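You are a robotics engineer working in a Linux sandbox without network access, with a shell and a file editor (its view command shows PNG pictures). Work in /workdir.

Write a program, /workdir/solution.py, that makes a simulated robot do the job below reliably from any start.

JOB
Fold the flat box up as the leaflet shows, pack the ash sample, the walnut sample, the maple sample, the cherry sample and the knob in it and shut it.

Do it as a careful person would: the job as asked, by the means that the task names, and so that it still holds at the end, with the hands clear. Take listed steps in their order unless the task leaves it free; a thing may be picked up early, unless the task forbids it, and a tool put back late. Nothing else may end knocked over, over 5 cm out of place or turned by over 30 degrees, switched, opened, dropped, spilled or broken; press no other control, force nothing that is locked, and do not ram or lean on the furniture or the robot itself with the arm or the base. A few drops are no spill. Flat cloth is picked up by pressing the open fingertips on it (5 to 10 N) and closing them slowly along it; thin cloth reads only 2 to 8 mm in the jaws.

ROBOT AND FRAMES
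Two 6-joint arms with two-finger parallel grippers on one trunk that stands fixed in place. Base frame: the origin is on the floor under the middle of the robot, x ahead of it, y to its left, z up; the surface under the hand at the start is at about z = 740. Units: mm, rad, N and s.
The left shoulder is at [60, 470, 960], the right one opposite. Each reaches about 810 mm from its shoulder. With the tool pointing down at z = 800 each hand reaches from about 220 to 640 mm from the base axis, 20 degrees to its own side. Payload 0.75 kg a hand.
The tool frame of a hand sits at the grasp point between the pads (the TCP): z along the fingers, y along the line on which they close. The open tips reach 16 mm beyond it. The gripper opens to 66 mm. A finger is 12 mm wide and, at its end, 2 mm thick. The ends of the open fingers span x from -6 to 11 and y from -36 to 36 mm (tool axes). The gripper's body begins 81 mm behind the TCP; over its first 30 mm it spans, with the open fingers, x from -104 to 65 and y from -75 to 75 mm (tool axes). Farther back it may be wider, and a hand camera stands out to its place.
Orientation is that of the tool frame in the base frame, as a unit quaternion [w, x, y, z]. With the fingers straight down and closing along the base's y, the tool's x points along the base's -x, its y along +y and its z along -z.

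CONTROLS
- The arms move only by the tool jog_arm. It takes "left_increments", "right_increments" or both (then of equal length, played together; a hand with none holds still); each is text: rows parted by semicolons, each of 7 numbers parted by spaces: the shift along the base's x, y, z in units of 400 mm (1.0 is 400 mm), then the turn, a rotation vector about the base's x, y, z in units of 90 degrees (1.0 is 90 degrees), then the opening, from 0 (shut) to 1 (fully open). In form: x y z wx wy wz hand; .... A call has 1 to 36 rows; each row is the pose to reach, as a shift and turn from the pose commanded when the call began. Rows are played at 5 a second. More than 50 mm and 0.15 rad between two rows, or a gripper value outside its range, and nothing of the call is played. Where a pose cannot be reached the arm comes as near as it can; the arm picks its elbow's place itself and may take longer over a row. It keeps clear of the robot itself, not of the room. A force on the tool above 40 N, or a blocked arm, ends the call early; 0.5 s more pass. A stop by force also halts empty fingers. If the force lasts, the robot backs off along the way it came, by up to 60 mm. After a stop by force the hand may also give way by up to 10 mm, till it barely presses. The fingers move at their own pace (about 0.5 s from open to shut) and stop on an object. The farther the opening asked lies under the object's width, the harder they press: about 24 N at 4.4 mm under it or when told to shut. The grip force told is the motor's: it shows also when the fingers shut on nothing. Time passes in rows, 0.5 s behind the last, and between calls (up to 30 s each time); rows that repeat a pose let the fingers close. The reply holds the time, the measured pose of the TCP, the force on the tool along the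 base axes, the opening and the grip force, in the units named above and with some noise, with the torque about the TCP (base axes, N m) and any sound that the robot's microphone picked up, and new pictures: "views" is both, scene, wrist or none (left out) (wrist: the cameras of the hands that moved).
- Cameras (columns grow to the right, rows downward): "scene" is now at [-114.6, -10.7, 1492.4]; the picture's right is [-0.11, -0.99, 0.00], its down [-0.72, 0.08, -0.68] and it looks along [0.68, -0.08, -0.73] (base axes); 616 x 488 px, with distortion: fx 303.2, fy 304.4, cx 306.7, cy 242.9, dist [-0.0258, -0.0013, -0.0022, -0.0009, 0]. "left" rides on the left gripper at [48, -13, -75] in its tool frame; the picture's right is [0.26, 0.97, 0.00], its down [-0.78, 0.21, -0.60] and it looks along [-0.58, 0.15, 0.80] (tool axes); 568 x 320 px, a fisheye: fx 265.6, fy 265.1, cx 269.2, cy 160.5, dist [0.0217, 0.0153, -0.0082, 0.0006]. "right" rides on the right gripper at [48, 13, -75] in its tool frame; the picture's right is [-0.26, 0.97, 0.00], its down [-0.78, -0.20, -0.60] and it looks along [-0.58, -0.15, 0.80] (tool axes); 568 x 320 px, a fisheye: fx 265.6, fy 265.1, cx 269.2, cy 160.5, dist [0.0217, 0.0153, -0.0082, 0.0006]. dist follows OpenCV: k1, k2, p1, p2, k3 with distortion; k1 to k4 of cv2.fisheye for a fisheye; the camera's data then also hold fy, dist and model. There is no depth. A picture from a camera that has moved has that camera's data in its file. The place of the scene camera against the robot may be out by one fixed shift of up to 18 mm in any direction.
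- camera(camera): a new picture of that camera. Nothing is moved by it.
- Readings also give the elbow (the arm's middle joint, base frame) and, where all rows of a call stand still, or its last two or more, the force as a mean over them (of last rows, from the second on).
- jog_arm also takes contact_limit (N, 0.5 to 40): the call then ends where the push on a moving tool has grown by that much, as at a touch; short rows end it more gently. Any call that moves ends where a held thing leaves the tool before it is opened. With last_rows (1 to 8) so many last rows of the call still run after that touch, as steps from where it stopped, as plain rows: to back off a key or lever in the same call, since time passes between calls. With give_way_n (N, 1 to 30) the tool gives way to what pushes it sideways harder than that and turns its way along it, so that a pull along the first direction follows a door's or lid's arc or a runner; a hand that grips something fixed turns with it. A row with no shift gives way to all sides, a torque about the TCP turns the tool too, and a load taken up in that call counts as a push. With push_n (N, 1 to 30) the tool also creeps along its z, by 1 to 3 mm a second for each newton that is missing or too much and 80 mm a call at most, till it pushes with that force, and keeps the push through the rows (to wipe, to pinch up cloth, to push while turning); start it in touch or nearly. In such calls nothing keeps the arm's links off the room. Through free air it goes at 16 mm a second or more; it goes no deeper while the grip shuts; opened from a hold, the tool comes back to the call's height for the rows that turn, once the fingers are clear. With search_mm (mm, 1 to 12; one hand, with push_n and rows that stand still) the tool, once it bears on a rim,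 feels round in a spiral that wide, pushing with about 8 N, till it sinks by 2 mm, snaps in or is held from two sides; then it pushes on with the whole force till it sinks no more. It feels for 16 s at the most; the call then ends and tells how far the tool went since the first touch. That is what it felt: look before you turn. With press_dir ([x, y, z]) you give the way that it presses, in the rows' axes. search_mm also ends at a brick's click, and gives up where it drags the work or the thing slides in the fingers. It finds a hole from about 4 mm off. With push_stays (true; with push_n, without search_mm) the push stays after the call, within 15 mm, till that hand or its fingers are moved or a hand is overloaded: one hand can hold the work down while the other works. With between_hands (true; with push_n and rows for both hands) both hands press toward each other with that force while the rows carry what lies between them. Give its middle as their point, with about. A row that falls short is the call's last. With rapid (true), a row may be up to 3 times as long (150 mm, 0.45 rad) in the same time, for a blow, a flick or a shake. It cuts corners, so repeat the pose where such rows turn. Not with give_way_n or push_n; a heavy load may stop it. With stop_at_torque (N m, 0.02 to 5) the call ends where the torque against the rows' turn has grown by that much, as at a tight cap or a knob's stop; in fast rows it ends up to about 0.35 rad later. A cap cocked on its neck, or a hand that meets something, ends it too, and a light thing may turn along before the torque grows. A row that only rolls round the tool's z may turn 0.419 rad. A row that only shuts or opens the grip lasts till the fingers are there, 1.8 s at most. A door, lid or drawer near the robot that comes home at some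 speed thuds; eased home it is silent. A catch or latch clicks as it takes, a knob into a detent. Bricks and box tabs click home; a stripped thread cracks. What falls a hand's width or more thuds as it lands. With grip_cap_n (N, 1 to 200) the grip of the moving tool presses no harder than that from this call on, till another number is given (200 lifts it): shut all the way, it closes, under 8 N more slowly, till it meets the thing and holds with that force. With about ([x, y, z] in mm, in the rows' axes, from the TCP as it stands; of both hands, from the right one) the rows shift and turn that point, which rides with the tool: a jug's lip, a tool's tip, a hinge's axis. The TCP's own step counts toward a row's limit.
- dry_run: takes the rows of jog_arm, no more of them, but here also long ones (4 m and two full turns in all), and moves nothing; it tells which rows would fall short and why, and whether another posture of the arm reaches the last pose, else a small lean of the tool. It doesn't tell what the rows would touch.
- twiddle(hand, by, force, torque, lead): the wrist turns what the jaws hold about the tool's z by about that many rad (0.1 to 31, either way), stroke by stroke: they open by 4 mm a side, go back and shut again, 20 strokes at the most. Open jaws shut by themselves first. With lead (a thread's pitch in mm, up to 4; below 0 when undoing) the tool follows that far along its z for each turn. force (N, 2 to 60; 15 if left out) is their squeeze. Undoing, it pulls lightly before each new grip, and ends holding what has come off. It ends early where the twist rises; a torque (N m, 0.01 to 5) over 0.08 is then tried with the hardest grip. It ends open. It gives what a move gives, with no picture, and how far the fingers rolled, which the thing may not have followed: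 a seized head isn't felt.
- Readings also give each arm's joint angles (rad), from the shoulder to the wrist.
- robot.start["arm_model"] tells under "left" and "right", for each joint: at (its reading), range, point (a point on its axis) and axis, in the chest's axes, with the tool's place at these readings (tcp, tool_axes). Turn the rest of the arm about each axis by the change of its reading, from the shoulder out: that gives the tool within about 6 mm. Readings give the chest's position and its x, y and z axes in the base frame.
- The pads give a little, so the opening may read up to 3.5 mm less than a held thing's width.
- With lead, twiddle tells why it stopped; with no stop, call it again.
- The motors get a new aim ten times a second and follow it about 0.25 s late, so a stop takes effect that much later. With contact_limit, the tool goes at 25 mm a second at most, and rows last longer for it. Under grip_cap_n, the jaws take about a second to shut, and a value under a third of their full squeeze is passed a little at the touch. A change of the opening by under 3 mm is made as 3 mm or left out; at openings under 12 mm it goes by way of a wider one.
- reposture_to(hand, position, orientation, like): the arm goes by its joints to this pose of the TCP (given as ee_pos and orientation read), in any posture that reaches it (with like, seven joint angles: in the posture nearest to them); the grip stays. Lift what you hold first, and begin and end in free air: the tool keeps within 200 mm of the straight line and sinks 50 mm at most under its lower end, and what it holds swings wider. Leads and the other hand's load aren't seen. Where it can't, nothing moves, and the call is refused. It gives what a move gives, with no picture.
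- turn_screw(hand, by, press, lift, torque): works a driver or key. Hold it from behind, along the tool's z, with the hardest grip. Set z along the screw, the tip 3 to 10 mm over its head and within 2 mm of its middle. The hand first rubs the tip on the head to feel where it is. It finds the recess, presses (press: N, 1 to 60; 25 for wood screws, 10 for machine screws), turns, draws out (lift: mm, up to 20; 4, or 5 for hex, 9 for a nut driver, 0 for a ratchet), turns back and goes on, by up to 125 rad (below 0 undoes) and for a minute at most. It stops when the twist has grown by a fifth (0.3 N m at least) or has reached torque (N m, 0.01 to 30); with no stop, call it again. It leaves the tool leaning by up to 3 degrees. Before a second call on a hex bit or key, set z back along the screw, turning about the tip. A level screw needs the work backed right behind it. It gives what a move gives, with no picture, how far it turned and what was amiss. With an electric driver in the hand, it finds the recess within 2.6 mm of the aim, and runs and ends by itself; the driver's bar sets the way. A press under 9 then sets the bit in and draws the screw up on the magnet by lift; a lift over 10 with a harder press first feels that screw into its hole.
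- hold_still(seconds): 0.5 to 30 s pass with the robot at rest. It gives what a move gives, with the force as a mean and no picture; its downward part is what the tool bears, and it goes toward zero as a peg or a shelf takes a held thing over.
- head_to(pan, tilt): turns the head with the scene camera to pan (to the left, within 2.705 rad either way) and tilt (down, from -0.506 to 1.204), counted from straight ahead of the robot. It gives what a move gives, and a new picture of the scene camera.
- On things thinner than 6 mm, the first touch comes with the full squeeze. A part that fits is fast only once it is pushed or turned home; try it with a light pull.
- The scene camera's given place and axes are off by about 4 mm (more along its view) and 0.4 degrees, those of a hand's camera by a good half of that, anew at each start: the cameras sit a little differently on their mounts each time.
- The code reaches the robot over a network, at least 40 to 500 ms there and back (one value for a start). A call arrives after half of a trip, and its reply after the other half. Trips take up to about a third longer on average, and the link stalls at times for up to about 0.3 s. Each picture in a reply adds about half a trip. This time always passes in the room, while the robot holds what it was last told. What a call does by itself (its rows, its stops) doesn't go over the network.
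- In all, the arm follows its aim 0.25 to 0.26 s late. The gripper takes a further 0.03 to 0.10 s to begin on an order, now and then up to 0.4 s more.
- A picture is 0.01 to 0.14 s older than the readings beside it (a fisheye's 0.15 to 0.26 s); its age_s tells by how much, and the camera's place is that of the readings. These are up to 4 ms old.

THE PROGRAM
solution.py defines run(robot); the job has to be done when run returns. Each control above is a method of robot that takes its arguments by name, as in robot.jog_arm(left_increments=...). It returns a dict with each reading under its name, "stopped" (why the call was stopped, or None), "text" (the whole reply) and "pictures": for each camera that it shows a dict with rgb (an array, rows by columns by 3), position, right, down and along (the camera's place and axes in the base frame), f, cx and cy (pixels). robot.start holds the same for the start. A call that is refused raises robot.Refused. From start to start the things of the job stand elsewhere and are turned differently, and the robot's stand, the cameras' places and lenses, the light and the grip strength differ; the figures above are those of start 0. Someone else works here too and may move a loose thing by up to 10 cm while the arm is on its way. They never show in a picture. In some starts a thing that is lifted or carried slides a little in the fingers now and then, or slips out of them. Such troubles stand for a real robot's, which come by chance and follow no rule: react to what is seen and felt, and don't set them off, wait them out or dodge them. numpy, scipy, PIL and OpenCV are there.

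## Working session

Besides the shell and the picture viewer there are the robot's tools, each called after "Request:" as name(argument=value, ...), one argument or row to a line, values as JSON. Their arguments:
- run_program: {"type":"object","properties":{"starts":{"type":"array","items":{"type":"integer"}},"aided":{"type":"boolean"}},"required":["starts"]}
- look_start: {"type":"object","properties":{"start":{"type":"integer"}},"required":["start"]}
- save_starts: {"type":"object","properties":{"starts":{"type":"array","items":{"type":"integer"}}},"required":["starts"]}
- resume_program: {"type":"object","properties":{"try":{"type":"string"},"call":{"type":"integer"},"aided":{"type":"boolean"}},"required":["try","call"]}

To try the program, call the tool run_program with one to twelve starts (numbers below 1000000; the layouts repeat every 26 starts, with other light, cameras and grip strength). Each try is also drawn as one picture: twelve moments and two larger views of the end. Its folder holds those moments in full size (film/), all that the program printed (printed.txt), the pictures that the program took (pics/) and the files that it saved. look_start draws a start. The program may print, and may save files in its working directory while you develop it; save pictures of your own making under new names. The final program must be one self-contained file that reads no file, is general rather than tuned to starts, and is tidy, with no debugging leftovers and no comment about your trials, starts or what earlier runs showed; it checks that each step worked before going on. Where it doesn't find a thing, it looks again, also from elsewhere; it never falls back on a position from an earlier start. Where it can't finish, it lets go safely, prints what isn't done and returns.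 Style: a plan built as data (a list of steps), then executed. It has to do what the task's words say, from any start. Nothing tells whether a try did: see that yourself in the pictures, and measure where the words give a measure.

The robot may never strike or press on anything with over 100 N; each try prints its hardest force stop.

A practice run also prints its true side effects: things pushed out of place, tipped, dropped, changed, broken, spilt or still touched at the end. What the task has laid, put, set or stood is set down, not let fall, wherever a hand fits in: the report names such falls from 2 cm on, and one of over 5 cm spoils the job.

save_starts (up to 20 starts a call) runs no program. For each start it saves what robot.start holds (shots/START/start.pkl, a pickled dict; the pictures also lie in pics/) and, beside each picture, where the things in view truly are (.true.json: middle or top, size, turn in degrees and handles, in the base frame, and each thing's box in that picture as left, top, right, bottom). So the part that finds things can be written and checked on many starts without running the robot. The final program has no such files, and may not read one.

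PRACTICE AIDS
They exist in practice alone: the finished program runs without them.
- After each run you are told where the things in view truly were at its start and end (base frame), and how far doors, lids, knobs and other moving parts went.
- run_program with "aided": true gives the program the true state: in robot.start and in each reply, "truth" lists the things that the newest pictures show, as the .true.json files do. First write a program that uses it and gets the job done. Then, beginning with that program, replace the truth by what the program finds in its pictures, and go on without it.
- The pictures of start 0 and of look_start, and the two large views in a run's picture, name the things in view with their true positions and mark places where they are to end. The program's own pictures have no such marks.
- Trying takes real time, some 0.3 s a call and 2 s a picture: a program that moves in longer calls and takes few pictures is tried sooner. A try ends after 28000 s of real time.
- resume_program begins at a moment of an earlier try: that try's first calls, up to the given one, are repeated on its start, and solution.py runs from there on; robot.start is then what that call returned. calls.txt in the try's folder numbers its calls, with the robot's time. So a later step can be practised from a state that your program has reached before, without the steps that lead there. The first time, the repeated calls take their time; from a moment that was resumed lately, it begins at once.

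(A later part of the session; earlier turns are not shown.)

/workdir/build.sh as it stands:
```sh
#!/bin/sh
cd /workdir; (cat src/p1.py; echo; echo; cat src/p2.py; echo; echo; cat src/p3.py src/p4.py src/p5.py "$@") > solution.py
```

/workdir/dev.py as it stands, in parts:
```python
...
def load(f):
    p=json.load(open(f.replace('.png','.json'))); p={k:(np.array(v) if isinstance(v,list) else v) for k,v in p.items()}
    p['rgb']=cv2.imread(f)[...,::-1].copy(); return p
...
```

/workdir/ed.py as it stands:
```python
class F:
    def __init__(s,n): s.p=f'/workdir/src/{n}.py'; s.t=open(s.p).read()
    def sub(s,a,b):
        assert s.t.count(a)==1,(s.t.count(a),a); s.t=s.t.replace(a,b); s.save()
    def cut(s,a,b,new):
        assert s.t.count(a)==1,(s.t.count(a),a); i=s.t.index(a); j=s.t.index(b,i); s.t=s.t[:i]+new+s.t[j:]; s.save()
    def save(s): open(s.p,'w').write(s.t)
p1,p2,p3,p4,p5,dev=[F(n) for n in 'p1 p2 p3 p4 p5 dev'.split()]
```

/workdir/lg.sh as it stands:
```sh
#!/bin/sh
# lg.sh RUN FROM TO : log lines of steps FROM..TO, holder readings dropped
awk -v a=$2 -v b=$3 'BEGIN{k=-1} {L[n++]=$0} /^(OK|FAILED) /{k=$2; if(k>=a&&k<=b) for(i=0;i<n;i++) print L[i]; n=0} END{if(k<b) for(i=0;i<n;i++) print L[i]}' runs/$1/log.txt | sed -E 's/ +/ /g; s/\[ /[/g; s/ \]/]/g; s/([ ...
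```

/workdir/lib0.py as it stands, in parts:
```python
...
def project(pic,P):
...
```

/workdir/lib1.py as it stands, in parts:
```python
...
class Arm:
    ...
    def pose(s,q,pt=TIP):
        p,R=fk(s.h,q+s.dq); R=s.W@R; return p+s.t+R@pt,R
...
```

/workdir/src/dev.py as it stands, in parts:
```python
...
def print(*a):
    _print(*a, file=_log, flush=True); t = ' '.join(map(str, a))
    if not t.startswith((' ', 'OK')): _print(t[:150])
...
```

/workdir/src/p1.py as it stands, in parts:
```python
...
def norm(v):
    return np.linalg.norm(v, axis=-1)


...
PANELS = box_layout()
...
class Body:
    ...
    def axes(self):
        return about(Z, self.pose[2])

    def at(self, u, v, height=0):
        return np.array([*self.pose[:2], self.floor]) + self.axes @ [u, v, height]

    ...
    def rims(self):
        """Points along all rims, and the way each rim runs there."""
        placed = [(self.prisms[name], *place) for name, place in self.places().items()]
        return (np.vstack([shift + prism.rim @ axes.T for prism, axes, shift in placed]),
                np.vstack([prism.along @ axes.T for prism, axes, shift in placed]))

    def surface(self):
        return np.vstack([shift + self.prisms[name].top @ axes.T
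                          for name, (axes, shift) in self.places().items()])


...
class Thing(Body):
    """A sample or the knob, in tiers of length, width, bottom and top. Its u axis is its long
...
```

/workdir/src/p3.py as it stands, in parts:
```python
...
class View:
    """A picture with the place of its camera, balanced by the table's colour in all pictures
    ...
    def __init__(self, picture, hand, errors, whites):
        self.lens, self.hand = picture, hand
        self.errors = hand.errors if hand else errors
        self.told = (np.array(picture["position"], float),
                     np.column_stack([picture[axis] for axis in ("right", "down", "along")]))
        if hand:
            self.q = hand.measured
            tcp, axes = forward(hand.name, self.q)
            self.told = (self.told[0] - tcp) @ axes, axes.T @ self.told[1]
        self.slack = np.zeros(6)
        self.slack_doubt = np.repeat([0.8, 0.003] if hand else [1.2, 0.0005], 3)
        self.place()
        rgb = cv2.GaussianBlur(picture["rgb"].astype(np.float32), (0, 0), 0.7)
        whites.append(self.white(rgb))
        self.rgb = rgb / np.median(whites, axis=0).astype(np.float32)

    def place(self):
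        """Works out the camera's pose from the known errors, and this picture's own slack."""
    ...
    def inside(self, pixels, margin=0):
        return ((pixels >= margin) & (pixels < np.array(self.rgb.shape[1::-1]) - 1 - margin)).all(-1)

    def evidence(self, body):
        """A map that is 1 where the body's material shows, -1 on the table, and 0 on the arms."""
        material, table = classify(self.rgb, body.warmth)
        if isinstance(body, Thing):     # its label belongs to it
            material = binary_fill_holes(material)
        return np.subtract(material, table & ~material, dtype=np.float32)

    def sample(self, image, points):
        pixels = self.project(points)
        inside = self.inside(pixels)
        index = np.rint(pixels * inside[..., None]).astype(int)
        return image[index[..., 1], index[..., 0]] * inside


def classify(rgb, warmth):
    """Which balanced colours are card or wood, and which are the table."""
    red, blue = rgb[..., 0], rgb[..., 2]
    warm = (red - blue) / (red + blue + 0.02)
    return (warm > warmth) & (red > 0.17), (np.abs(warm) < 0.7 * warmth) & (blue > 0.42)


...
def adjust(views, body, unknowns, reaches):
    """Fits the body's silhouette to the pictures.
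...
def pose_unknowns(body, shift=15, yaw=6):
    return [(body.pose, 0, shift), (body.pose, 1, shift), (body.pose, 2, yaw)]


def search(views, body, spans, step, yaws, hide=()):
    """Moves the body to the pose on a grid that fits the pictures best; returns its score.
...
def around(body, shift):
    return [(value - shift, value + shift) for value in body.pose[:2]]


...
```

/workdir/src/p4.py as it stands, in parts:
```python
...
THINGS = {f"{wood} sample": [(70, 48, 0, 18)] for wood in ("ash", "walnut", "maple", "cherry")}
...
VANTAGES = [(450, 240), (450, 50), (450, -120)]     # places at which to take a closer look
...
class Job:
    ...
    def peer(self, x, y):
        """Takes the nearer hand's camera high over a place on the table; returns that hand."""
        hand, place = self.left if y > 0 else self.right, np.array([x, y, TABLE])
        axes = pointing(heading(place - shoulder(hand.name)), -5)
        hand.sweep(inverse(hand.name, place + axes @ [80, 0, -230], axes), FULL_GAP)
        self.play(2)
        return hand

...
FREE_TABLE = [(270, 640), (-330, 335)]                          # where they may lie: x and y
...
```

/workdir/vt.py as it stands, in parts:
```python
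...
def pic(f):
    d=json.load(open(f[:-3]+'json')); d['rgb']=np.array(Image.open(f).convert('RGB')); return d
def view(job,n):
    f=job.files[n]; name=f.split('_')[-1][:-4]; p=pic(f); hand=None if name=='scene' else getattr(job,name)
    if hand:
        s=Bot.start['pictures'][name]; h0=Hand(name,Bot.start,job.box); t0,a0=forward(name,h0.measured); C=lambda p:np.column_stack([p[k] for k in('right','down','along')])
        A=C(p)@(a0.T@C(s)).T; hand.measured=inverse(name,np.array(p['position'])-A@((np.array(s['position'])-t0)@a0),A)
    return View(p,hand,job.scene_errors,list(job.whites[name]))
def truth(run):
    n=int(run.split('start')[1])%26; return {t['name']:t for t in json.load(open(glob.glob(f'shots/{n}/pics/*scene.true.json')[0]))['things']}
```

View /workdir/pics/a.png

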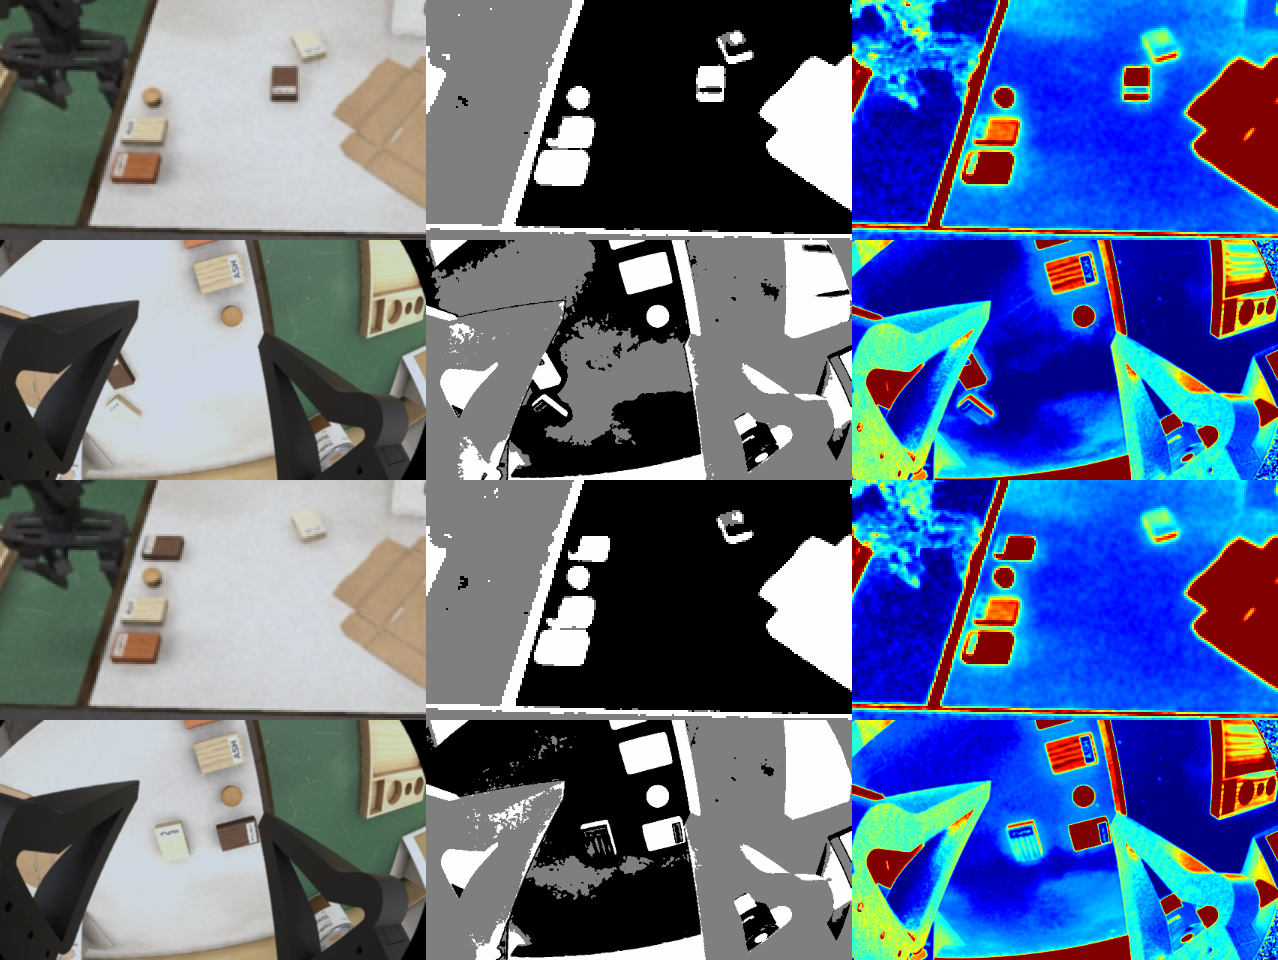

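```bash
cd /workdir && cat > x.py <<'EOF'
import glob,pickle,numpy as np,cv2
np.set_printoptions(precision=0,suppress=True,linewidth=200)
L=[]
for f in sorted(glob.glob('runs/06[0124]_*/state0.pkl')):
    w=pickle.load(open(f,'rb'))[1].get('whites')
    if w: L.append((f.split('/')[1][9:],*[int(np.median(w[k],0)[0]) for k in ('scene','left','right')]))
print(sorted(L,key=lambda l:-l[1]))
ims=[]
for n in ('243_scene','245_left','259_left','183_left','208_left','228_left'):
    im=cv2.imread(f'runs/064_start72/pics/{n}.png'); ims.append(cv2.resize(im[190:310,150:363],(426,240),interpolation=0) if 'scene' in n else cv2.resize(im,(426,240)))
cv2.imwrite('pics/a.png',np.vstack([np.hstack(ims[:3]),np.hstack(ims[3:])]))
im=cv2.imread('runs/064_start72/pics/243_scene.png')[...,::-1]; print(im[203,290:318:2].T)
im=cv2.imread('runs/064_start72/pics/259_left.png')[...,::-1]; print(im[170,195:265:4].T)
EOF
python3 x.py
```

```text
[('93', 280, 194, 216), ('72', 259, 269, 270), ('39', 258, 242, 238), ('39', 257, 242, 238), ('104', 253, 184, 211), ('82', 252, 219, 260), ('94', 252, 238, 224), ('73', 252, 222, 254), ('41', 251, 178, 214), ('51', 249, 215, 197), ('80', 248, 274, 242), ('33', 247, 212, 183), ('33', 247, 212, 183), ('111', 246, 189, 216), ('47', 245, 211, 191), ('35', 243, 202, 184), ('48', 236, 215, 202), ('57', 236, 213, 240), ('43', 231, 150, 246), ('43', 231, 150, 246), ('50', 231, 227, 221), ('75', 231, 263, 238), ('66', 229, 223, 243), ('66', 228, 221, 243), ('79', 226, 219, 195), ('52', 222, 223, 238), ('60', 219, 227, 217), ('55', 216, 209, 196), ('37', 215, 202, 185), ('64', 212, 195, 186), ('36', 210, 201, 196), ('42', 208, 222, 220), ('71', 207, 157, 178), ('46', 206, 181, 184), ('84', 205, 180, 190), ('87', 205, 188, 172), ('84', 205, 180, 190), ('49', 202, 225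, 207), ('74', 195, 173, 181), ('89', 192, 205, 235), ('89', 192, 211, 235), ('88', 179, 218, 197)]
[[248 248 242 247 253 244 243 245 245 242 239 245 241 240]
 [244 245 239 241 249 239 238 239 239 236 232 239 237 236]
 [234 233 229 233 239 230 226 223 221 225 223 231 227 223]]
[[255 255 248 235 229 255 255 255 255 255 255 255 255 255 169 227 242 252]
 [252 248 238 224 217 253 255 255 255 255 254 255 254 255 153 215 232 244]
 [240 235 224 210 203 216 213 217 218 217 215 219 213 224 127 203 219 232]]
```

View /workdir/pics/a.png

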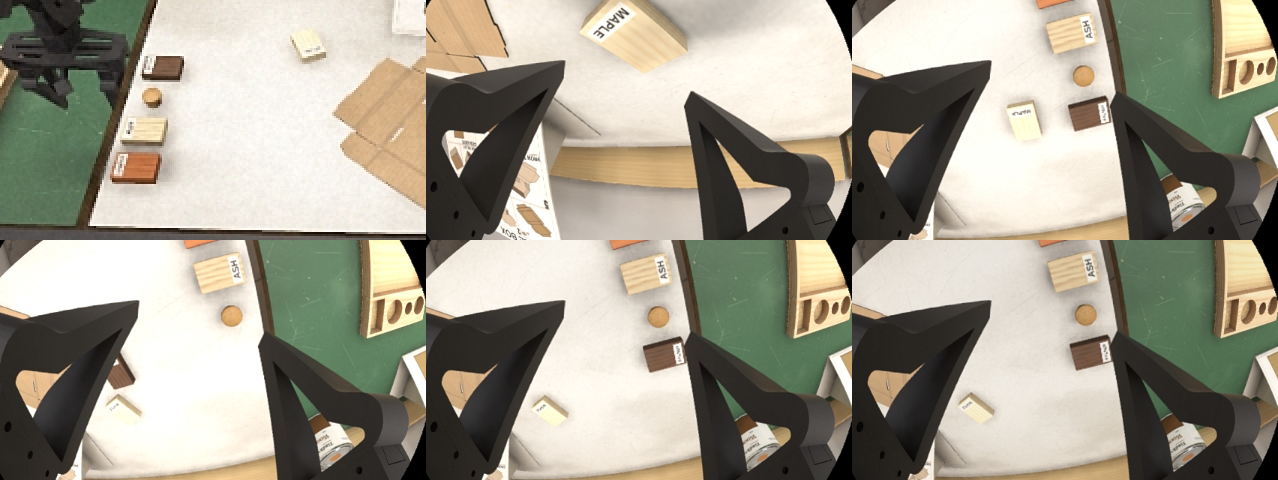

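```bash
cd /workdir && for r in 84 73; do W=150 ./lg.sh 064_start$r 17 17 | grep -E "sight" | head -3; done; cat > x.py <<'EOF'
from vt import *
rows=[]
for run in ('064_start84','064_start73'):
    job=load(run,16); th=job.things['ash sample']; others=[t for t in job.things.values() if t is not th]; ims=[]
    for n in [n for n in job.files if n>job.calls+14][2:8]:
        v=view(job,n); s=search([v],th,FREE_TABLE,6,np.arange(-90,90,15),[job.box]+others); print(run,n,job.files[n][-13:],round(s,2),th.pose)
        if s>0.45 and len(ims)<3:
            e=v.evidence(th); a=np.clip(v.rgb*220,0,255).astype(np.uint8)[...,::-1].copy(); a[e>0]=a[e>0]//2+np.array([0,0,120],np.uint8)
            for b,c in ((th,(255,0,0)),(job.box,(0,255,0))):
                for p in v.project(b.rims()[0]): cv2.circle(a,tuple(int(x) for x in np.clip(p,-999,999)),0,c,-1)
            ims.append(cv2.resize(a[190:310,150:363] if v.hand is None else a,(426,240)))
    rows.append(np.hstack(ims+[ims[0]*0]*(3-len(ims))))
cv2.imwrite('pics/a.png',np.vstack(rows))
EOF
python3 x.py
```

```text
 sight572 ash sample [588 126 -69] before[203.9 9.3 76 3 0] after[203.9 -14.7 22 3 0] fit[260]/[0]
 sight691 ash sample [576 150 12] before[203.9 9.3 -89 3 0] after[191.9 9.3 -77 3 0] fit[259]/[0]
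 sight611 ash sample [603 141 -60] before[213.7 -7.8 -60 3 0] after[216.7 -10.8 30 3 0] fit[257]/[0]
 sight630 ash sample [600 123 12] before[207.7 -19.8 -90 3 0] after[213.7 -28.8 -78 3 0] fit[257]/[0]
 sight649 ash sample [585 120 96] before[207.7 -7.8 -60 3 0] after[198.7 -31.8 6 3 0] fit[257]/[0]
064_start84 564 599_scene.png 0.24 [336. -24. -45.]
064_start84 566 /601_left.png 0.3 [432. 120.  75.]
064_start84 569 /604_left.png 0.61 [588. 150. -15.]
064_start84 572 /607_left.png 0.3 [612.  60. -30.]
064_start84 581 616_scene.png 0.24 [330. -36. -60.]
064_start84 582 617_scene.png 0.24 [336. -24. -45.]
064_start73 596 /631_left.png 0.3 [510. 150. -15.]
064_start73 601 636_scene.png 0.36 [ 588. -192.    0.]
064_start73 602 637_scene.png 0.36 [ 588. -192.    0.]
064_start73 603 638_scene.png 0.36 [ 588. -192.    0.]
064_start73 605 /640_left.png 0.34 [ 624. -162.  -60.]
064_start73 608 /643_left.png 0.63 [600. 144.  30.]
```

View /workdir/pics/a.png

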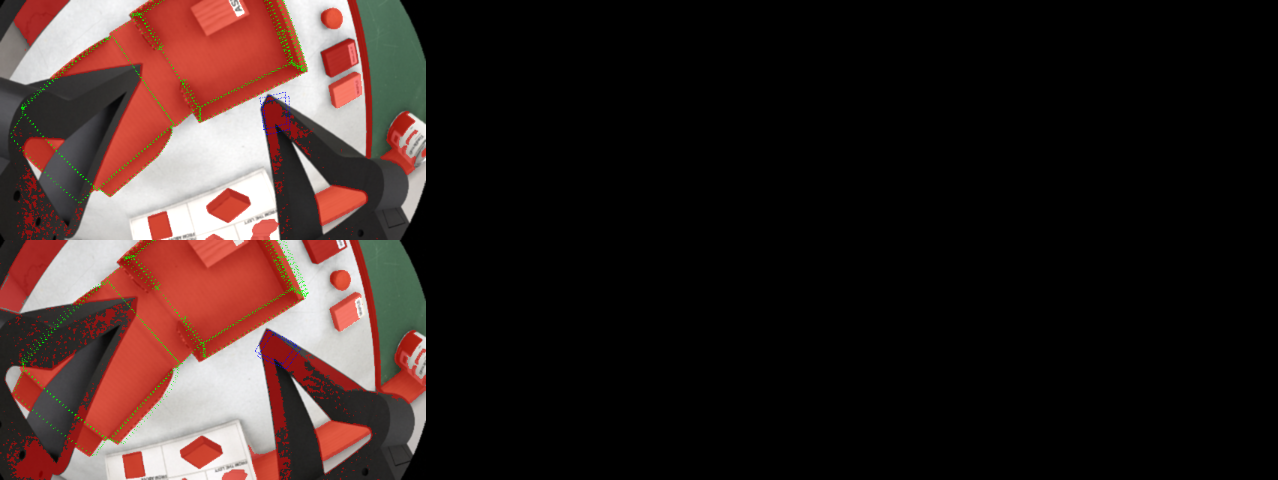

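Request:
save_starts(
  starts=[1000,1001,1002,1003,1004,1005,1006,1007,1008,1009,1010,1011,1012,1013,1014,1015,1016,1017,1018,1019],
)

```text
shots/1000: start.pkl, pics/000_scene.true.json, pics/000_right.true.json, pics/000_left.true.json
shots/1001: start.pkl, pics/000_scene.true.json, pics/000_right.true.json, pics/000_left.true.json
shots/1002: start.pkl, pics/000_scene.true.json, pics/000_right.true.json, pics/000_left.true.json
shots/1003: start.pkl, pics/000_scene.true.json, pics/000_right.true.json, pics/000_left.true.json
shots/1004: start.pkl, pics/000_scene.true.json, pics/000_right.true.json, pics/000_left.true.json
shots/1005: start.pkl, pics/000_scene.true.json, pics/000_right.true.json, pics/000_left.true.json
shots/1006: start.pkl, pics/000_scene.true.json, pics/000_right.true.json, pics/000_left.true.json
shots/1007: start.pkl, pics/000_scene.true.json, pics/000_right.true.json, pics/000_left.true.json
shots/1008: start.pkl, pics/000_scene.true.json, pics/000_right.true.json, pics/000_left.true.json
shots/1009: start.pkl, pics/000_scene.true.json, pics/000_right.true.json, pics/000_left.true.json
shots/1010: start.pkl, pics/000_scene.true.json, pics/000_right.true.json, pics/000_left.true.json
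shots/1011: start.pkl, pics/000_scene.true.json, pics/000_right.true.json, pics/000_left.true.json
shots/1012: start.pkl, pics/000_scene.true.json, pics/000_right.true.json, pics/000_left.true.json
shots/1013: start.pkl, pics/000_scene.true.json, pics/000_right.true.json, pics/000_left.true.json
shots/1014: start.pkl, pics/000_scene.true.json, pics/000_right.true.json, pics/000_left.true.json
shots/1015: start.pkl, pics/000_scene.true.json, pics/000_right.true.json, pics/000_left.true.json
shots/1016: start.pkl, pics/000_scene.true.json, pics/000_right.true.json, pics/000_left.true.json
shots/1017: start.pkl, pics/000_scene.true.json, pics/000_right.true.json, pics/000_left.true.json
shots/1018: start.pkl, pics/000_scene.true.json, pics/000_right.true.json, pics/000_left.true.json
shots/1019: start.pkl, pics/000_scene.true.json, pics/000_right.true.json, pics/000_left.true.json
```

```bash
cd /workdir && ls shots | wc -l; nproc; free -g | head -2
```

```text
46
2
               total        used        free      shared  buff/cache   available
Mem:               3           0           3           0           0           3
```

Request:
save_starts(
  starts=[1020,1021,1022,1023,1024,1025,1026,1027,1028,1029,1030,1031,1032,1033,1034,1035,1036,1037,1038,1039],
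)

```text
shots/1020: start.pkl, pics/000_scene.true.json, pics/000_right.true.json, pics/000_left.true.json
shots/1021: start.pkl, pics/000_scene.true.json, pics/000_right.true.json, pics/000_left.true.json
shots/1022: start.pkl, pics/000_scene.true.json, pics/000_right.true.json, pics/000_left.true.json
shots/1023: start.pkl, pics/000_scene.true.json, pics/000_right.true.json, pics/000_left.true.json
shots/1024: start.pkl, pics/000_scene.true.json, pics/000_right.true.json, pics/000_left.true.json
shots/1025: start.pkl, pics/000_scene.true.json, pics/000_right.true.json, pics/000_left.true.json
shots/1026: start.pkl, pics/000_scene.true.json, pics/000_right.true.json, pics/000_left.true.json
shots/1027: start.pkl, pics/000_scene.true.json, pics/000_right.true.json, pics/000_left.true.json
shots/1028: start.pkl, pics/000_scene.true.json, pics/000_right.true.json, pics/000_left.true.json
shots/1029: start.pkl, pics/000_scene.true.json, pics/000_right.true.json, pics/000_left.true.json
shots/1030: start.pkl, pics/000_scene.true.json, pics/000_right.true.json, pics/000_left.true.json
shots/1031: start.pkl, pics/000_scene.true.json, pics/000_right.true.json, pics/000_left.true.json
shots/1032: start.pkl, pics/000_scene.true.json, pics/000_right.true.json, pics/000_left.true.json
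shots/1033: start.pkl, pics/000_scene.true.json, pics/000_right.true.json, pics/000_left.true.json
shots/1034: start.pkl, pics/000_scene.true.json, pics/000_right.true.json, pics/000_left.true.json
shots/1035: start.pkl, pics/000_scene.true.json, pics/000_right.true.json, pics/000_left.true.json
shots/1036: start.pkl, pics/000_scene.true.json, pics/000_right.true.json, pics/000_left.true.json
shots/1037: start.pkl, pics/000_scene.true.json, pics/000_right.true.json, pics/000_left.true.json
shots/1038: start.pkl, pics/000_scene.true.json, pics/000_right.true.json, pics/000_left.true.json
shots/1039: start.pkl, pics/000_scene.true.json, pics/000_right.true.json, pics/000_left.true.json
```

Request:
save_starts(
  starts=[1040,1041,1042,1043,1044,1045,1046,1047,1048,1049,1050,1051,1052,1053,1054,1055,72,93,80,39],
)

```text
shots/1040: start.pkl, pics/000_scene.true.json, pics/000_right.true.json, pics/000_left.true.json
shots/1041: start.pkl, pics/000_scene.true.json, pics/000_right.true.json, pics/000_left.true.json
shots/1042: start.pkl, pics/000_scene.true.json, pics/000_right.true.json, pics/000_left.true.json
shots/1043: start.pkl, pics/000_scene.true.json, pics/000_right.true.json, pics/000_left.true.json
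shots/1044: start.pkl, pics/000_scene.true.json, pics/000_right.true.json, pics/000_left.true.json
shots/1045: start.pkl, pics/000_scene.true.json, pics/000_right.true.json, pics/000_left.true.json
shots/1046: start.pkl, pics/000_scene.true.json, pics/000_right.true.json, pics/000_left.true.json
shots/1047: start.pkl, pics/000_scene.true.json, pics/000_right.true.json, pics/000_left.true.json
shots/1048: start.pkl, pics/000_scene.true.json, pics/000_right.true.json, pics/000_left.true.json
shots/1049: start.pkl, pics/000_scene.true.json, pics/000_right.true.json, pics/000_left.true.json
shots/1050: start.pkl, pics/000_scene.true.json, pics/000_right.true.json, pics/000_left.true.json
shots/1051: start.pkl, pics/000_scene.true.json, pics/000_right.true.json, pics/000_left.true.json
shots/1052: start.pkl, pics/000_scene.true.json, pics/000_right.true.json, pics/000_left.true.json
shots/1053: start.pkl, pics/000_scene.true.json, pics/000_right.true.json, pics/000_left.true.json
shots/1054: start.pkl, pics/000_scene.true.json, pics/000_right.true.json, pics/000_left.true.json
shots/1055: start.pkl, pics/000_scene.true.json, pics/000_right.true.json, pics/000_left.true.json
shots/72: start.pkl, pics/000_scene.true.json, pics/000_right.true.json, pics/000_left.true.json
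shots/93: start.pkl, pics/000_scene.true.json, pics/000_right.true.json, pics/000_left.true.json
shots/80: start.pkl, pics/000_scene.true.json, pics/000_right.true.json, pics/000_left.true.json
shots/39: start.pkl, pics/000_scene.true.json, pics/000_right.true.json, pics/000_left.true.json
```

```bash
cd /workdir && cat > x.py <<'EOF'
from vt import *
# colours of the things' tops in the closer-look and sight pictures, and of the fingers
np.set_printoptions(precision=2)
for run in sorted(glob.glob('runs/064_*')):
    job=load(run[5:],0); T=truth(run); out={}
    ns=[n for n in job.files if n>job.calls and 'left' in job.files[n]]
    fing=[]
    for n in ns[::4]:
        v=view(job,n); raw=v.lens['rgb']; m=np.zeros(raw.shape[:2],np.uint8)
        cv2.fillPoly(m,[np.array([[352,140],[358,140],[385,300],[372,300]]),np.array([[100,125],[172,92],[160,112],[110,140]])],1)
        c=v.rgb[m>0]
        if c[:,0].max()<0.4: fing.append(np.percentile(np.c_[c[:,0]+c[:,2],c[:,0]-c[:,2]],90,axis=0))
    fing=np.array(fing); print(run[9:],'finger',fing[fing[:,1].argmax()],end=' ')
    for name in ('walnut sample','maple sample'):
        th=job.things[name]; t=T[name]; th.pose[:]=*(t['centre'][:2]+job.gauge[:2]),t['yaw']+90
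        near=[(norm(v.eye-th.at(0,0)),v) for v in [view(job,n) for n in ns[:5]] if v.inside(v.project(th.surface())).all()]
        for v in (view(job,job.calls+1),min(near,key=lambda a:a[0])[1]):
            p=np.rint(v.project(th.surface())).astype(int); c=v.rgb[p[:,1],p[:,0]]; print(name[0],np.median(np.c_[c[:,0]+c[:,2],c[:,0]-c[:,2],c[:,1]-c[:,2]],axis=0),end=' ')
    print()
EOF
python3 x.py
```

```text
Traceback (most recent call last):
  File "/workdir/x.py", line 13, in <module>
    fing=np.array(fing); print(run[9:],'finger',fing[fing[:,1].argmax()],end=' ')
                         ~~~~~^^^^^^^^^^^^^^^^^^^^^^^^^^^^^^^^^^^^^^^^^^^^^^^^^^^
TypeError: print() got an unexpected keyword argument 'end'
```

```bash
cd /workdir && rm -f log.txt; ./build.sh && python3 x.py; cat > tv4.py <<'EOF'
"""scores of each thing near its true place in all start pictures"""
from vt import *
import sys
np.set_printoptions(precision=2)
R=[]
for d in sorted(glob.glob('shots/*/start.pkl')):
    st=pickle.load(open(d,'rb')); n=d.split('/')[1]; T={t['name']:t for t in json.load(open(f'shots/{n}/pics/000_scene.true.json'))['things']}
    w=[]; v=View(st['pictures']['scene'],None,np.zeros(6),w)
    for name in THINGS:
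        if name not in T: continue
        th=Thing(name,THINGS[name]); t=T[name]; th.pose[:]=*t['centre'][:2],t['yaw']+90
        p=np.rint(v.project(np.vstack([th.surface(),th.at(0,0)+th.ring@th.axes.T]))).astype(int); c=v.rgb[p[:,1],p[:,0]]
        if ((c[:,0]<0.3)&(c[:,0]-c[:,2]<0.03)).mean()>0.03: continue
        s=search([v],th,around(th,24),3,[th.pose[2]]); p=np.rint(v.project(th.surface())).astype(int)
        R.append((name,round(float(s),2),n,w[0].round(),np.median(v.lens['rgb'][p[:,1],p[:,0]],axis=0)))
for name in THINGS:
    r=sorted([x for x in R if x[0]==name],key=lambda x:x[1]); print(name,len(r),'median',r[len(r)//2][1],[(x[2],x[1]) for x in r[:6]])
    if 'maple' in name:
        for x in r[:6]: print('    ',*x[1:])
EOF
python3 tv4.py
```

```text
start104 finger [0.31 0.05] w [0.77 0.12 0.04] w [0.57 0.12 0.04] m [1.83 0.13 0.11] m [1.58 0.2  0.13] 
start111 finger [0.42 0.03] w [0.74 0.14 0.05] w [0.58 0.12 0.05] m [1.88 0.15 0.11] m [1.72 0.21 0.13] 
start72 finger [0.38 0.03] w [0.83 0.13 0.05] w [0.57 0.01 0.  ] m [1.85 0.07 0.07] m [1.85 0.02 0.06] 
start73 finger [0.34 0.05] w [0.86 0.12 0.05] w [0.61 0.12 0.05] m [1.87 0.11 0.08] m [1.72 0.2  0.13] 
start74 finger [0.34 0.04] w [0.74 0.1  0.04] w [0.53 0.12 0.04] m [1.92 0.19 0.12] m [1.84 0.22 0.14] 
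start75 finger [0.34 0.04] w [0.8  0.11 0.04] w [0.58 0.12 0.04] m [1.91 0.14 0.1 ] m [1.64 0.2  0.13] 
start84 finger [0.52 0.02] w [0.76 0.1  0.03] w [0.57 0.12 0.04] m [1.92 0.17 0.11] m [1.69 0.22 0.13] 
start89 finger [0.33 0.05] w [0.75 0.13 0.06] w [0.68 0.13 0.05] m [1.88 0.19 0.13] m [1.65 0.21 0.13] 
ash sample 86 median 0.98 [('1006', 0.76), ('1055', 0.78), ('1042', 0.79), ('1017', 0.8), ('1026', 0.83), ('93', 0.83)]
walnut sample 85 median 0.81 [('1042', 0.73), ('1048', 0.74), ('1017', 0.76), ('1024', 0.76), ('1034', 0.76), ('1045', 0.76)]
maple sample 75 median 0.83 [('1042', 0.17), ('1004', 0.25), ('80', 0.26), ('1006', 0.28), ('1055', 0.35), ('5', 0.36)]
     0.17 1042 [280. 271. 255.] [254.5 254.  231. ]
     0.25 1004 [270. 269. 254.] [251.5 251.5 218. ]
     0.26 80 [265. 261. 250.] [239.5 236.  221. ]
     0.28 1006 [254. 251. 246.] [244.5 241.  232.5]
     0.35 1055 [266. 256. 230.] [255.  253.5 203.5]
     0.36 5 [278. 265. 239.] [246.  233.  197.5]
cherry sample 86 median 0.94 [('1006', 0.81), ('1023', 0.83), ('1054', 0.84), ('9', 0.84), ('1002', 0.85), ('1052', 0.85)]
knob 74 median 0.86 [('1000', 0.67), ('1006', 0.77), ('1037', 0.77), ('5', 0.77), ('16', 0.78), ('24', 0.78)]
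```

```bash
cd /workdir && cat > x.py <<'EOF'
from vt import *
np.set_printoptions(precision=0)
for run in ('064_start72','064_start104','064_start74'):
    for cam in ('scene','left'):
        fs=sorted(glob.glob(f'runs/{run}/pics/*{cam}.png')); fs=fs[:3]+fs[3::len(fs)//12]
        print(run[9:],cam,' '.join(f"{im.mean():.0f}/{np.percentile(im[...,0],97):.0f}" for im in map(cv2.imread,fs)))
ims=[]
for n in ('1042','1004','80','1006','1055','5'):
    T={t['name']:t for t in json.load(open(f'shots/{n}/pics/000_scene.true.json'))['things']}; im=cv2.imread(f'shots/{n}/pics/000_scene.png'); b=T['maple sample']['box']; x,y=int((b[0]+b[2])/2),int((b[1]+b[3])/2)
    st=pickle.load(open(f'shots/{n}/start.pkl','rb')); print(n,im.mean().round(),[v for k,v in st.items() if 'head' in k])
    ims.append(np.vstack([cv2.resize(im,(210,166),interpolation=3),cv2.resize(im[y-21:y+21,x-21:x+21],(210,210),interpolation=0)]))
cv2.imwrite('pics/a.png',np.hstack(ims))
EOF
python3 x.py
```

```text
72 scene 133/223 132/232 131/232 133/234 133/234 133/235 133/235 133/235 133/235 133/235 133/235 133/235 133/235 133/235 133/235 133/235 133/235
72 left 159/255 149/254 143/244 145/245 151/244 162/255 158/255 145/243 143/239 156/235 152/255 147/235 153/241 142/239 147/235
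104 scene 120/217 118/217 119/220 122/222 122/223 118/214 121/220 119/211 117/210 119/209 118/210 120/213 121/215 121/217 121/218 121/218
104 left 105/224 108/186 96/158 97/173 89/151 98/162 94/163 90/152 87/170 89/171 63/148 93/170 85/180 101/180 78/148 99/177
74 scene 93/197 107/194 106/191 107/194 107/196 107/192 105/189 107/193 104/184 105/186 106/184 107/188 105/186 107/190 107/191 109/194
74 left 110/211 101/177 100/179 86/168 92/168 105/180 109/176 75/155 100/169 80/166 78/161 75/159 82/176 63/150 79/165 94/163 94/174 88/182
1042 130.0 [[-0.065, 0.967]]
1004 138.0 [[-0.368, 0.822]]
80 117.0 [[-0.241, 1.161]]
1006 124.0 [[-0.223, 1.096]]
1055 119.0 [[0.124, 1.059]]
5 124.0 [[-0.056, 0.93]]
```

View /workdir/pics/a.png

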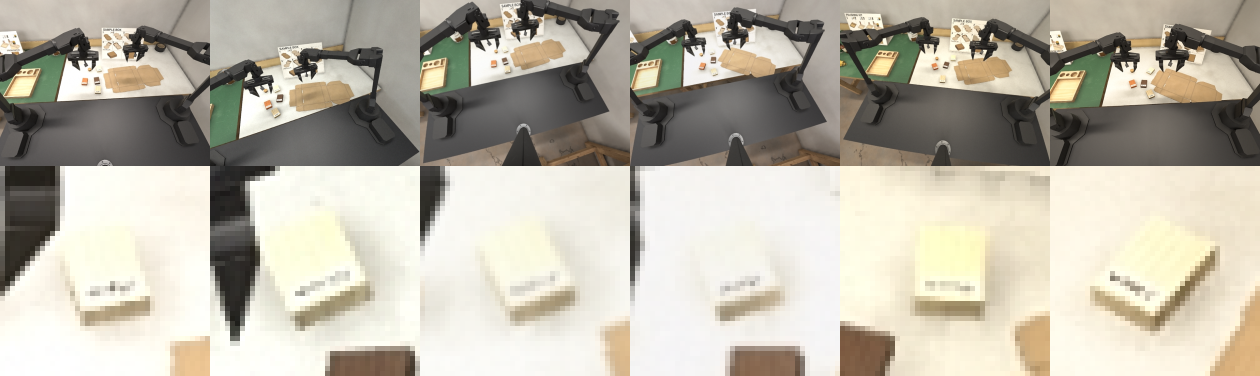

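```bash
cd /workdir && cat > x.py <<'EOF'
from vt import *
np.set_printoptions(precision=2)
P=np.array([(x,y,740.) for x in range(330,620,20) for y in range(230,320,10)])
def lev(f):
    p=pic(f); v=View(p,None,np.zeros(6),[]); q=np.rint(v.project(P)).astype(int); return round(float(np.arcsin(-p['along'][2])),2),int(np.percentile(p['rgb'][q[:,1],q[:,0],2],80))
L=[]
for run in sorted(glob.glob('runs/06[34]_*')):
    fs=sorted(glob.glob(f'{run}/pics/*scene.png')); a,b,c=lev(fs[0]),lev(fs[2]),lev(fs[4]); L.append((a[0],round(a[1]/b[1],2),round(c[1]/b[1],2)))
print(sorted(L))
A=np.array([lev(f) for f in glob.glob('shots/*/pics/000_scene.png')]); print(np.polyfit(A[:,0],np.log(A[:,1]),1), np.percentile(A[:,0],[0,25,50,75,100]))
EOF
python3 x.py
```

```text
[(0.74, 0.96, 1.0), (0.77, 0.95, 1.0), (0.78, 0.97, 1.01), (0.8, 0.97, 1.0), (0.8, 0.97, 1.0), (0.83, 0.97, 1.0), (0.85, 0.99, 1.0), (0.85, 0.99, 1.0), (0.85, 0.99, 1.0), (0.87, 0.97, 1.0), (0.87, 0.97, 1.0), (0.91, 1.0, 1.0), (0.95, 1.02, 0.99), (0.98, 1.0, 1.0), (0.99, 1.02, 0.99), (1.04, 1.03, 1.0), (1.08, 1.04, 1.0), (1.09, 1.0, 1.0), (1.1, 1.04, 1.0), (1.12, 1.05, 0.99)]
[0.09 5.27] [0.74 0.82 0.91 1.   1.16]
```

```bash
cd /workdir && cat > x.py <<'EOF'
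from vt import *
cols=[]
def maps(v,crop,size):
    raw=cv2.GaussianBlur(v.lens['rgb'].astype(np.float32),(0,0),.7); r,g,b=np.moveaxis(v.rgb,2,0)
    t=g-b; m=((t<0.03)&(b>0.6)).astype(np.float32); k=(size,size)
    res=t-cv2.blur(t*m,k)/(cv2.blur(m,k)+0.01)
    J=lambda a:cv2.applyColorMap(np.clip((a+.04)/.12*255,0,255).astype(np.uint8),cv2.COLORMAP_JET)
    return np.vstack([cv2.resize(crop(i),(160,130),interpolation=3) for i in (v.lens['rgb'][...,::-1],J(t),J(res),cv2.applyColorMap(np.clip((raw.max(2)-195)/60*255,0,255).astype(np.uint8),2))])
for n in ('1042','80','1006','1055','5'):
    T={t['name']:t for t in json.load(open(f'shots/{n}/pics/000_scene.true.json'))['things']}; b=T['maple sample']['box']; x,y=int((b[0]+b[2])/2),int((b[1]+b[3])/2)
    v=View(pic(f'shots/{n}/pics/000_scene.png'),None,np.zeros(6),[]); cols.append(maps(v,lambda i:i[y-40:y+90,x-80:x+80],51))
job=load('064_start72',0); inv={f.split('/')[-1][:-4]:n for n,f in job.files.items()}
for n,c in (('183_left',np.s_[80:300,60:330]),('259_left',np.s_[40:300,100:420]),('245_left',np.s_[0:260,120:440])): cols.append(maps(view(job,inv[n]),lambda i:i[c],121))
cv2.imwrite('pics/a.png',np.hstack(cols))
EOF
python3 x.py
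```

```text
(no output)
```

View /workdir/pics/a.png

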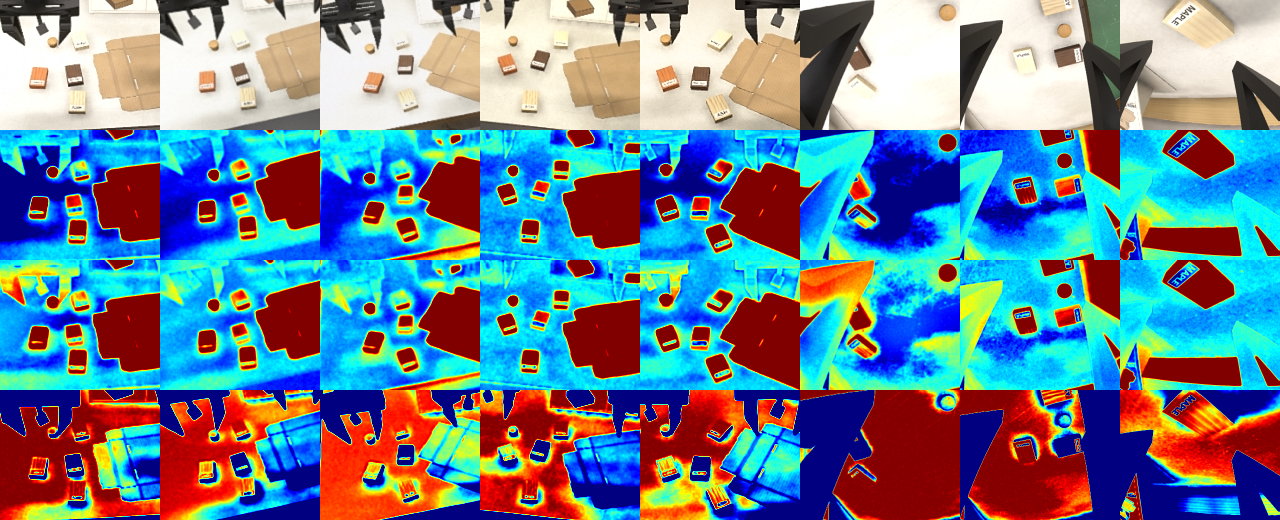

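```bash
cd /workdir && cat > tv5.py <<'EOF'
"""first sights of run 064 against the truth; closer looks; box fits"""
from vt import *
E=[];F=[];B=[]
for run in sorted(glob.glob('runs/064_*')):
    job=load(run[5:],0); T=truth(run); last=pickle.load(open(f'{run}/state1.pkl','rb'))[2] if '72' not in run else 240
    vs=[view(job,n) for n in job.files if job.calls<n<last and 'left' in job.files[n]]
    for name,th in job.things.items():
        t=T[name]; true=np.array([*(t['centre'][:2]+job.gauge[:2]),t['yaw']+90]); th.pose[:]=true
        c=[v for v in vs if norm(v.eye-th.at(0,0))<230 and v.inside(v.project(th.surface())).all()]; best=None
        for v in c:
            th.pose[:]=true+[4,-5,8]; s=search([v],th,around(th,24),3,th.pose[2]+(np.zeros(1) if th.round else np.arange(-90,90,6)),[job.box])
            if best is None or s>best[0]:
                a=adjust([v],th,pose_unknowns(th,4,0.01 if th.round else 5),(10,6,4)); best=(round(s,2),round(norm((th.pose-true)[:2]),1),0 if th.round else round(abs(th.pose[2]-true[2]),1),a[0][0])
        if best: E.append((name,*best))
    if run[-2:] in ('84','73'):
        job=load(run[5:],16); th=job.things['ash sample']; o=[t for t in job.things.values() if t is not th]
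        F+=[round(float(search([view(job,n)],th,FREE_TABLE,6,np.arange(-90,90,15),[job.box]+o)),2) for n in [n for n in job.files if n>job.calls+24 and 'scene' not in job.files[n]][:9]]
    if '72' not in run:
        for k in (3,7,10,15):
            job=load(run[5:],k); ns=[n for n in job.files if n<=job.calls][-2:]; p=job.box.pose.copy()
            a,d=adjust([view(job,n) for n in ns],job.box,pose_unknowns(job.box)+[(job.box.angles,n,3) for n in PANELS if job.box.angles[n]],(16,8,4,3)); B.append((*np.abs(job.box.pose-p),*a,*d))
for name in THINGS:
    e=np.array([x[1:] for x in E if x[0]==name]); print(name,len(e),'score min',e[:,0].min(),'err mean/max',e[:,1:3].mean(0),e[:,1:3].max(0),'points min',e[:,3].min())
print('false',F); print('box',np.mean(B,0),np.max(B,0)[:3])
EOF
python3 tv5.py; python3 - <<'EOF'
from ed import *
p3.sub('''        self.rgb = rgb / np.median(whites, axis=0).astype(np.float32)
''','''        self.rgb = balanced(rgb, np.median(whites, axis=0).astype(np.float32))
''')
p3.sub('''def classify(rgb, warmth):''','''def balanced(rgb, white):
    """Colours as shares of the table's. Glare clips the red first and pales the rest, so there
    the red is made up from what tint is left between green and blue."""
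    red, green, blue = np.moveaxis(rgb / white, -1, 0)
    glare = np.clip((rgb.max(-1) - 228) / 14, 0, 1)
    tint = np.minimum(green - blue, (rgb[..., 1] - rgb[..., 2]) / 255)
    lacking = np.maximum(blue + np.clip(5 * tint, 0, 0.14) - red, 0)
    return np.dstack([red + glare * lacking, green, blue])


def classify(rgb, warmth):''')
p3.sub("(warm > warmth) & (red > 0.17),","(warm > warmth) & (red - blue > 0.06),")
EOF
./build.sh; echo NEW; python3 tv5.py; python3 tv4.py
```

```text
ash sample 8 score min 1.0 err mean/max [1.4 0.3] [2.3 0.5] points min 56.0
walnut sample 8 score min 0.99 err mean/max [1.2 0.3] [2.8 0.6] points min 59.0
maple sample 7 score min 0.85 err mean/max [1.3 0.3] [2.3 0.7] points min 63.0
cherry sample 8 score min 0.99 err mean/max [1.2 0.2] [2.9 0.5] points min 66.0
knob 8 score min 1.0 err mean/max [1.6 0. ] [3. 0.] points min 24.0
false [0.3, 0.34, 0.63, 0.41, 0.42, 0.58, 0.43, 0.41, 0.62, 0.3, 0.61, 0.3, 0.3, 0.59, 0.31, 0.3, 0.57, 0.31]
box [  0.    0.1   0.  227.2  55.5   1.2   6.1] [0.2 0.3 0.1]
NEW
ash sample 8 score min 1.0 err mean/max [1.4 0.3] [2.3 0.6] points min 56.0
walnut sample 8 score min 0.99 err mean/max [1.2 0.3] [2.8 0.6] points min 58.0
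maple sample 7 score min 0.85 err mean/max [1.4 0.3] [2.3 0.7] points min 62.0
cherry sample 8 score min 1.0 err mean/max [1.1 0.3] [2.9 0.5] points min 66.0
knob 8 score min 1.0 err mean/max [1.6 0. ] [3. 0.] points min 24.0
false [0.31, 0.31, 0.31, 0.3, 0.3, 0.32, 0.32, 0.31, 0.31, 0.3, 0.32, 0.3, 0.31, 0.32, 0.31, 0.3, 0.31, 0.31]
box [  0.1   0.1   0.  227.   54.7   1.5   3.5] [0.2 0.4 0.1]
ash sample 86 median 1.0 [('1002', 0.86), ('1008', 0.86), ('1017', 0.87), ('1006', 0.89), ('1020', 0.9), ('1029', 0.9)]
walnut sample 85 median 0.81 [('1048', 0.74), ('1017', 0.76), ('1024', 0.76), ('1034', 0.76), ('1045', 0.76), ('1055', 0.76)]
maple sample 75 median 0.86 [('1006', 0.39), ('1042', 0.52), ('1004', 0.64), ('1013', 0.7), ('2', 0.7), ('9', 0.7)]
     0.39 1006 [254. 251. 246.] [243.5 239.  229.5]
     0.52 1042 [280. 271. 255.] [255. 254. 232.]
     0.64 1004 [270. 269. 254.] [255. 255. 224.]
     0.7 1013 [233. 232. 221.] [239.5 232.  198. ]
     0.7 2 [193. 185. 167.] [197. 181. 142.]
     0.7 9 [218. 211. 196.] [219. 201. 163.]
cherry sample 86 median 0.94 [('1006', 0.78), ('1023', 0.83), ('1054', 0.84), ('9', 0.84), ('1002', 0.85), ('1052', 0.85)]
knob 74 median 0.85 [('1000', 0.65), ('1014', 0.71), ('1006', 0.75), ('1037', 0.77), ('93', 0.77), ('1007', 0.78)]
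```

```bash
cd /workdir && cat > cover.py <<'EOF'
from vt import *
import sys
job=load('064_start72',0); inv={f.split('/')[-1][:-4]:n for n,f in job.files.items()}
V={'left':view(job,inv['228_left']),'right':view(job,inv['265_right'])}
free={k:cv2.erode(((v.rgb[...,1]>0.3)|(v.rgb[...,0]-v.rgb[...,2]>.06)|(v.rgb[...,1]-v.rgb[...,0]>.03)).astype(np.uint8),np.ones((3,3))).astype(float) for k,v in V.items()}
job.play=lambda *a,**k:None
th=job.things['maple sample']; xs,ys=np.arange(660,260,-30),np.arange(320,-331,-20); C=np.zeros((len(xs),len(ys)),int)
for van in VANTAGES:
    h=job.peer(*van); v=V[h.name]; v.q=h.q; v.place(); print(van,h.name,np.round(h.q*57.3))
    for i,x in enumerate(xs):
        for j,y in enumerate(ys): th.pose[:]=x,y,0; C[i,j]+=v.sample(free[h.name],th.surface()).mean()>0.85
print('\n'.join(f'{x} '+''.join('.123456'[c] for c in r) for x,r in zip(xs,C)))
th.pose[:]=607,37,23
for n in ('181_scene','183_left','186_left','243_scene'): v=view(job,inv[n]); print(n,search([v],th,around(th,12),3,[23],[job.box]))
EOF
python3 cover.py
```

```text
(450, 240) left [31. 11. 91.  0. 82.  0.]
(450, 50) left [47. 38. 49. -0. 98.  0.]
(450, -120) right [42. 26. 70. -0. 89. -0.]
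660 233322222222333333333222221111111
630 222232222222333333322222221111112
600 222222222222333332222222221111122
570 222222211223333322222222222111222
540 222222221112332222222222222222211
510 222222222222112222222222223221111
480 222222222211111112222222222211111
450 11112211111111111112111111111111.
420 12222111111111111...111111111....
390 11111111..111111....11111........
360 ...1111111..1111..11111.........1
330 .......11111112322211............
300 ..........11222233322............
270 11.......111122222222111.........
181_scene 0.8453525641025637
183_left 0.5600961538461536
186_left 0.9999999999999994
243_scene 0.8357371794871791
```

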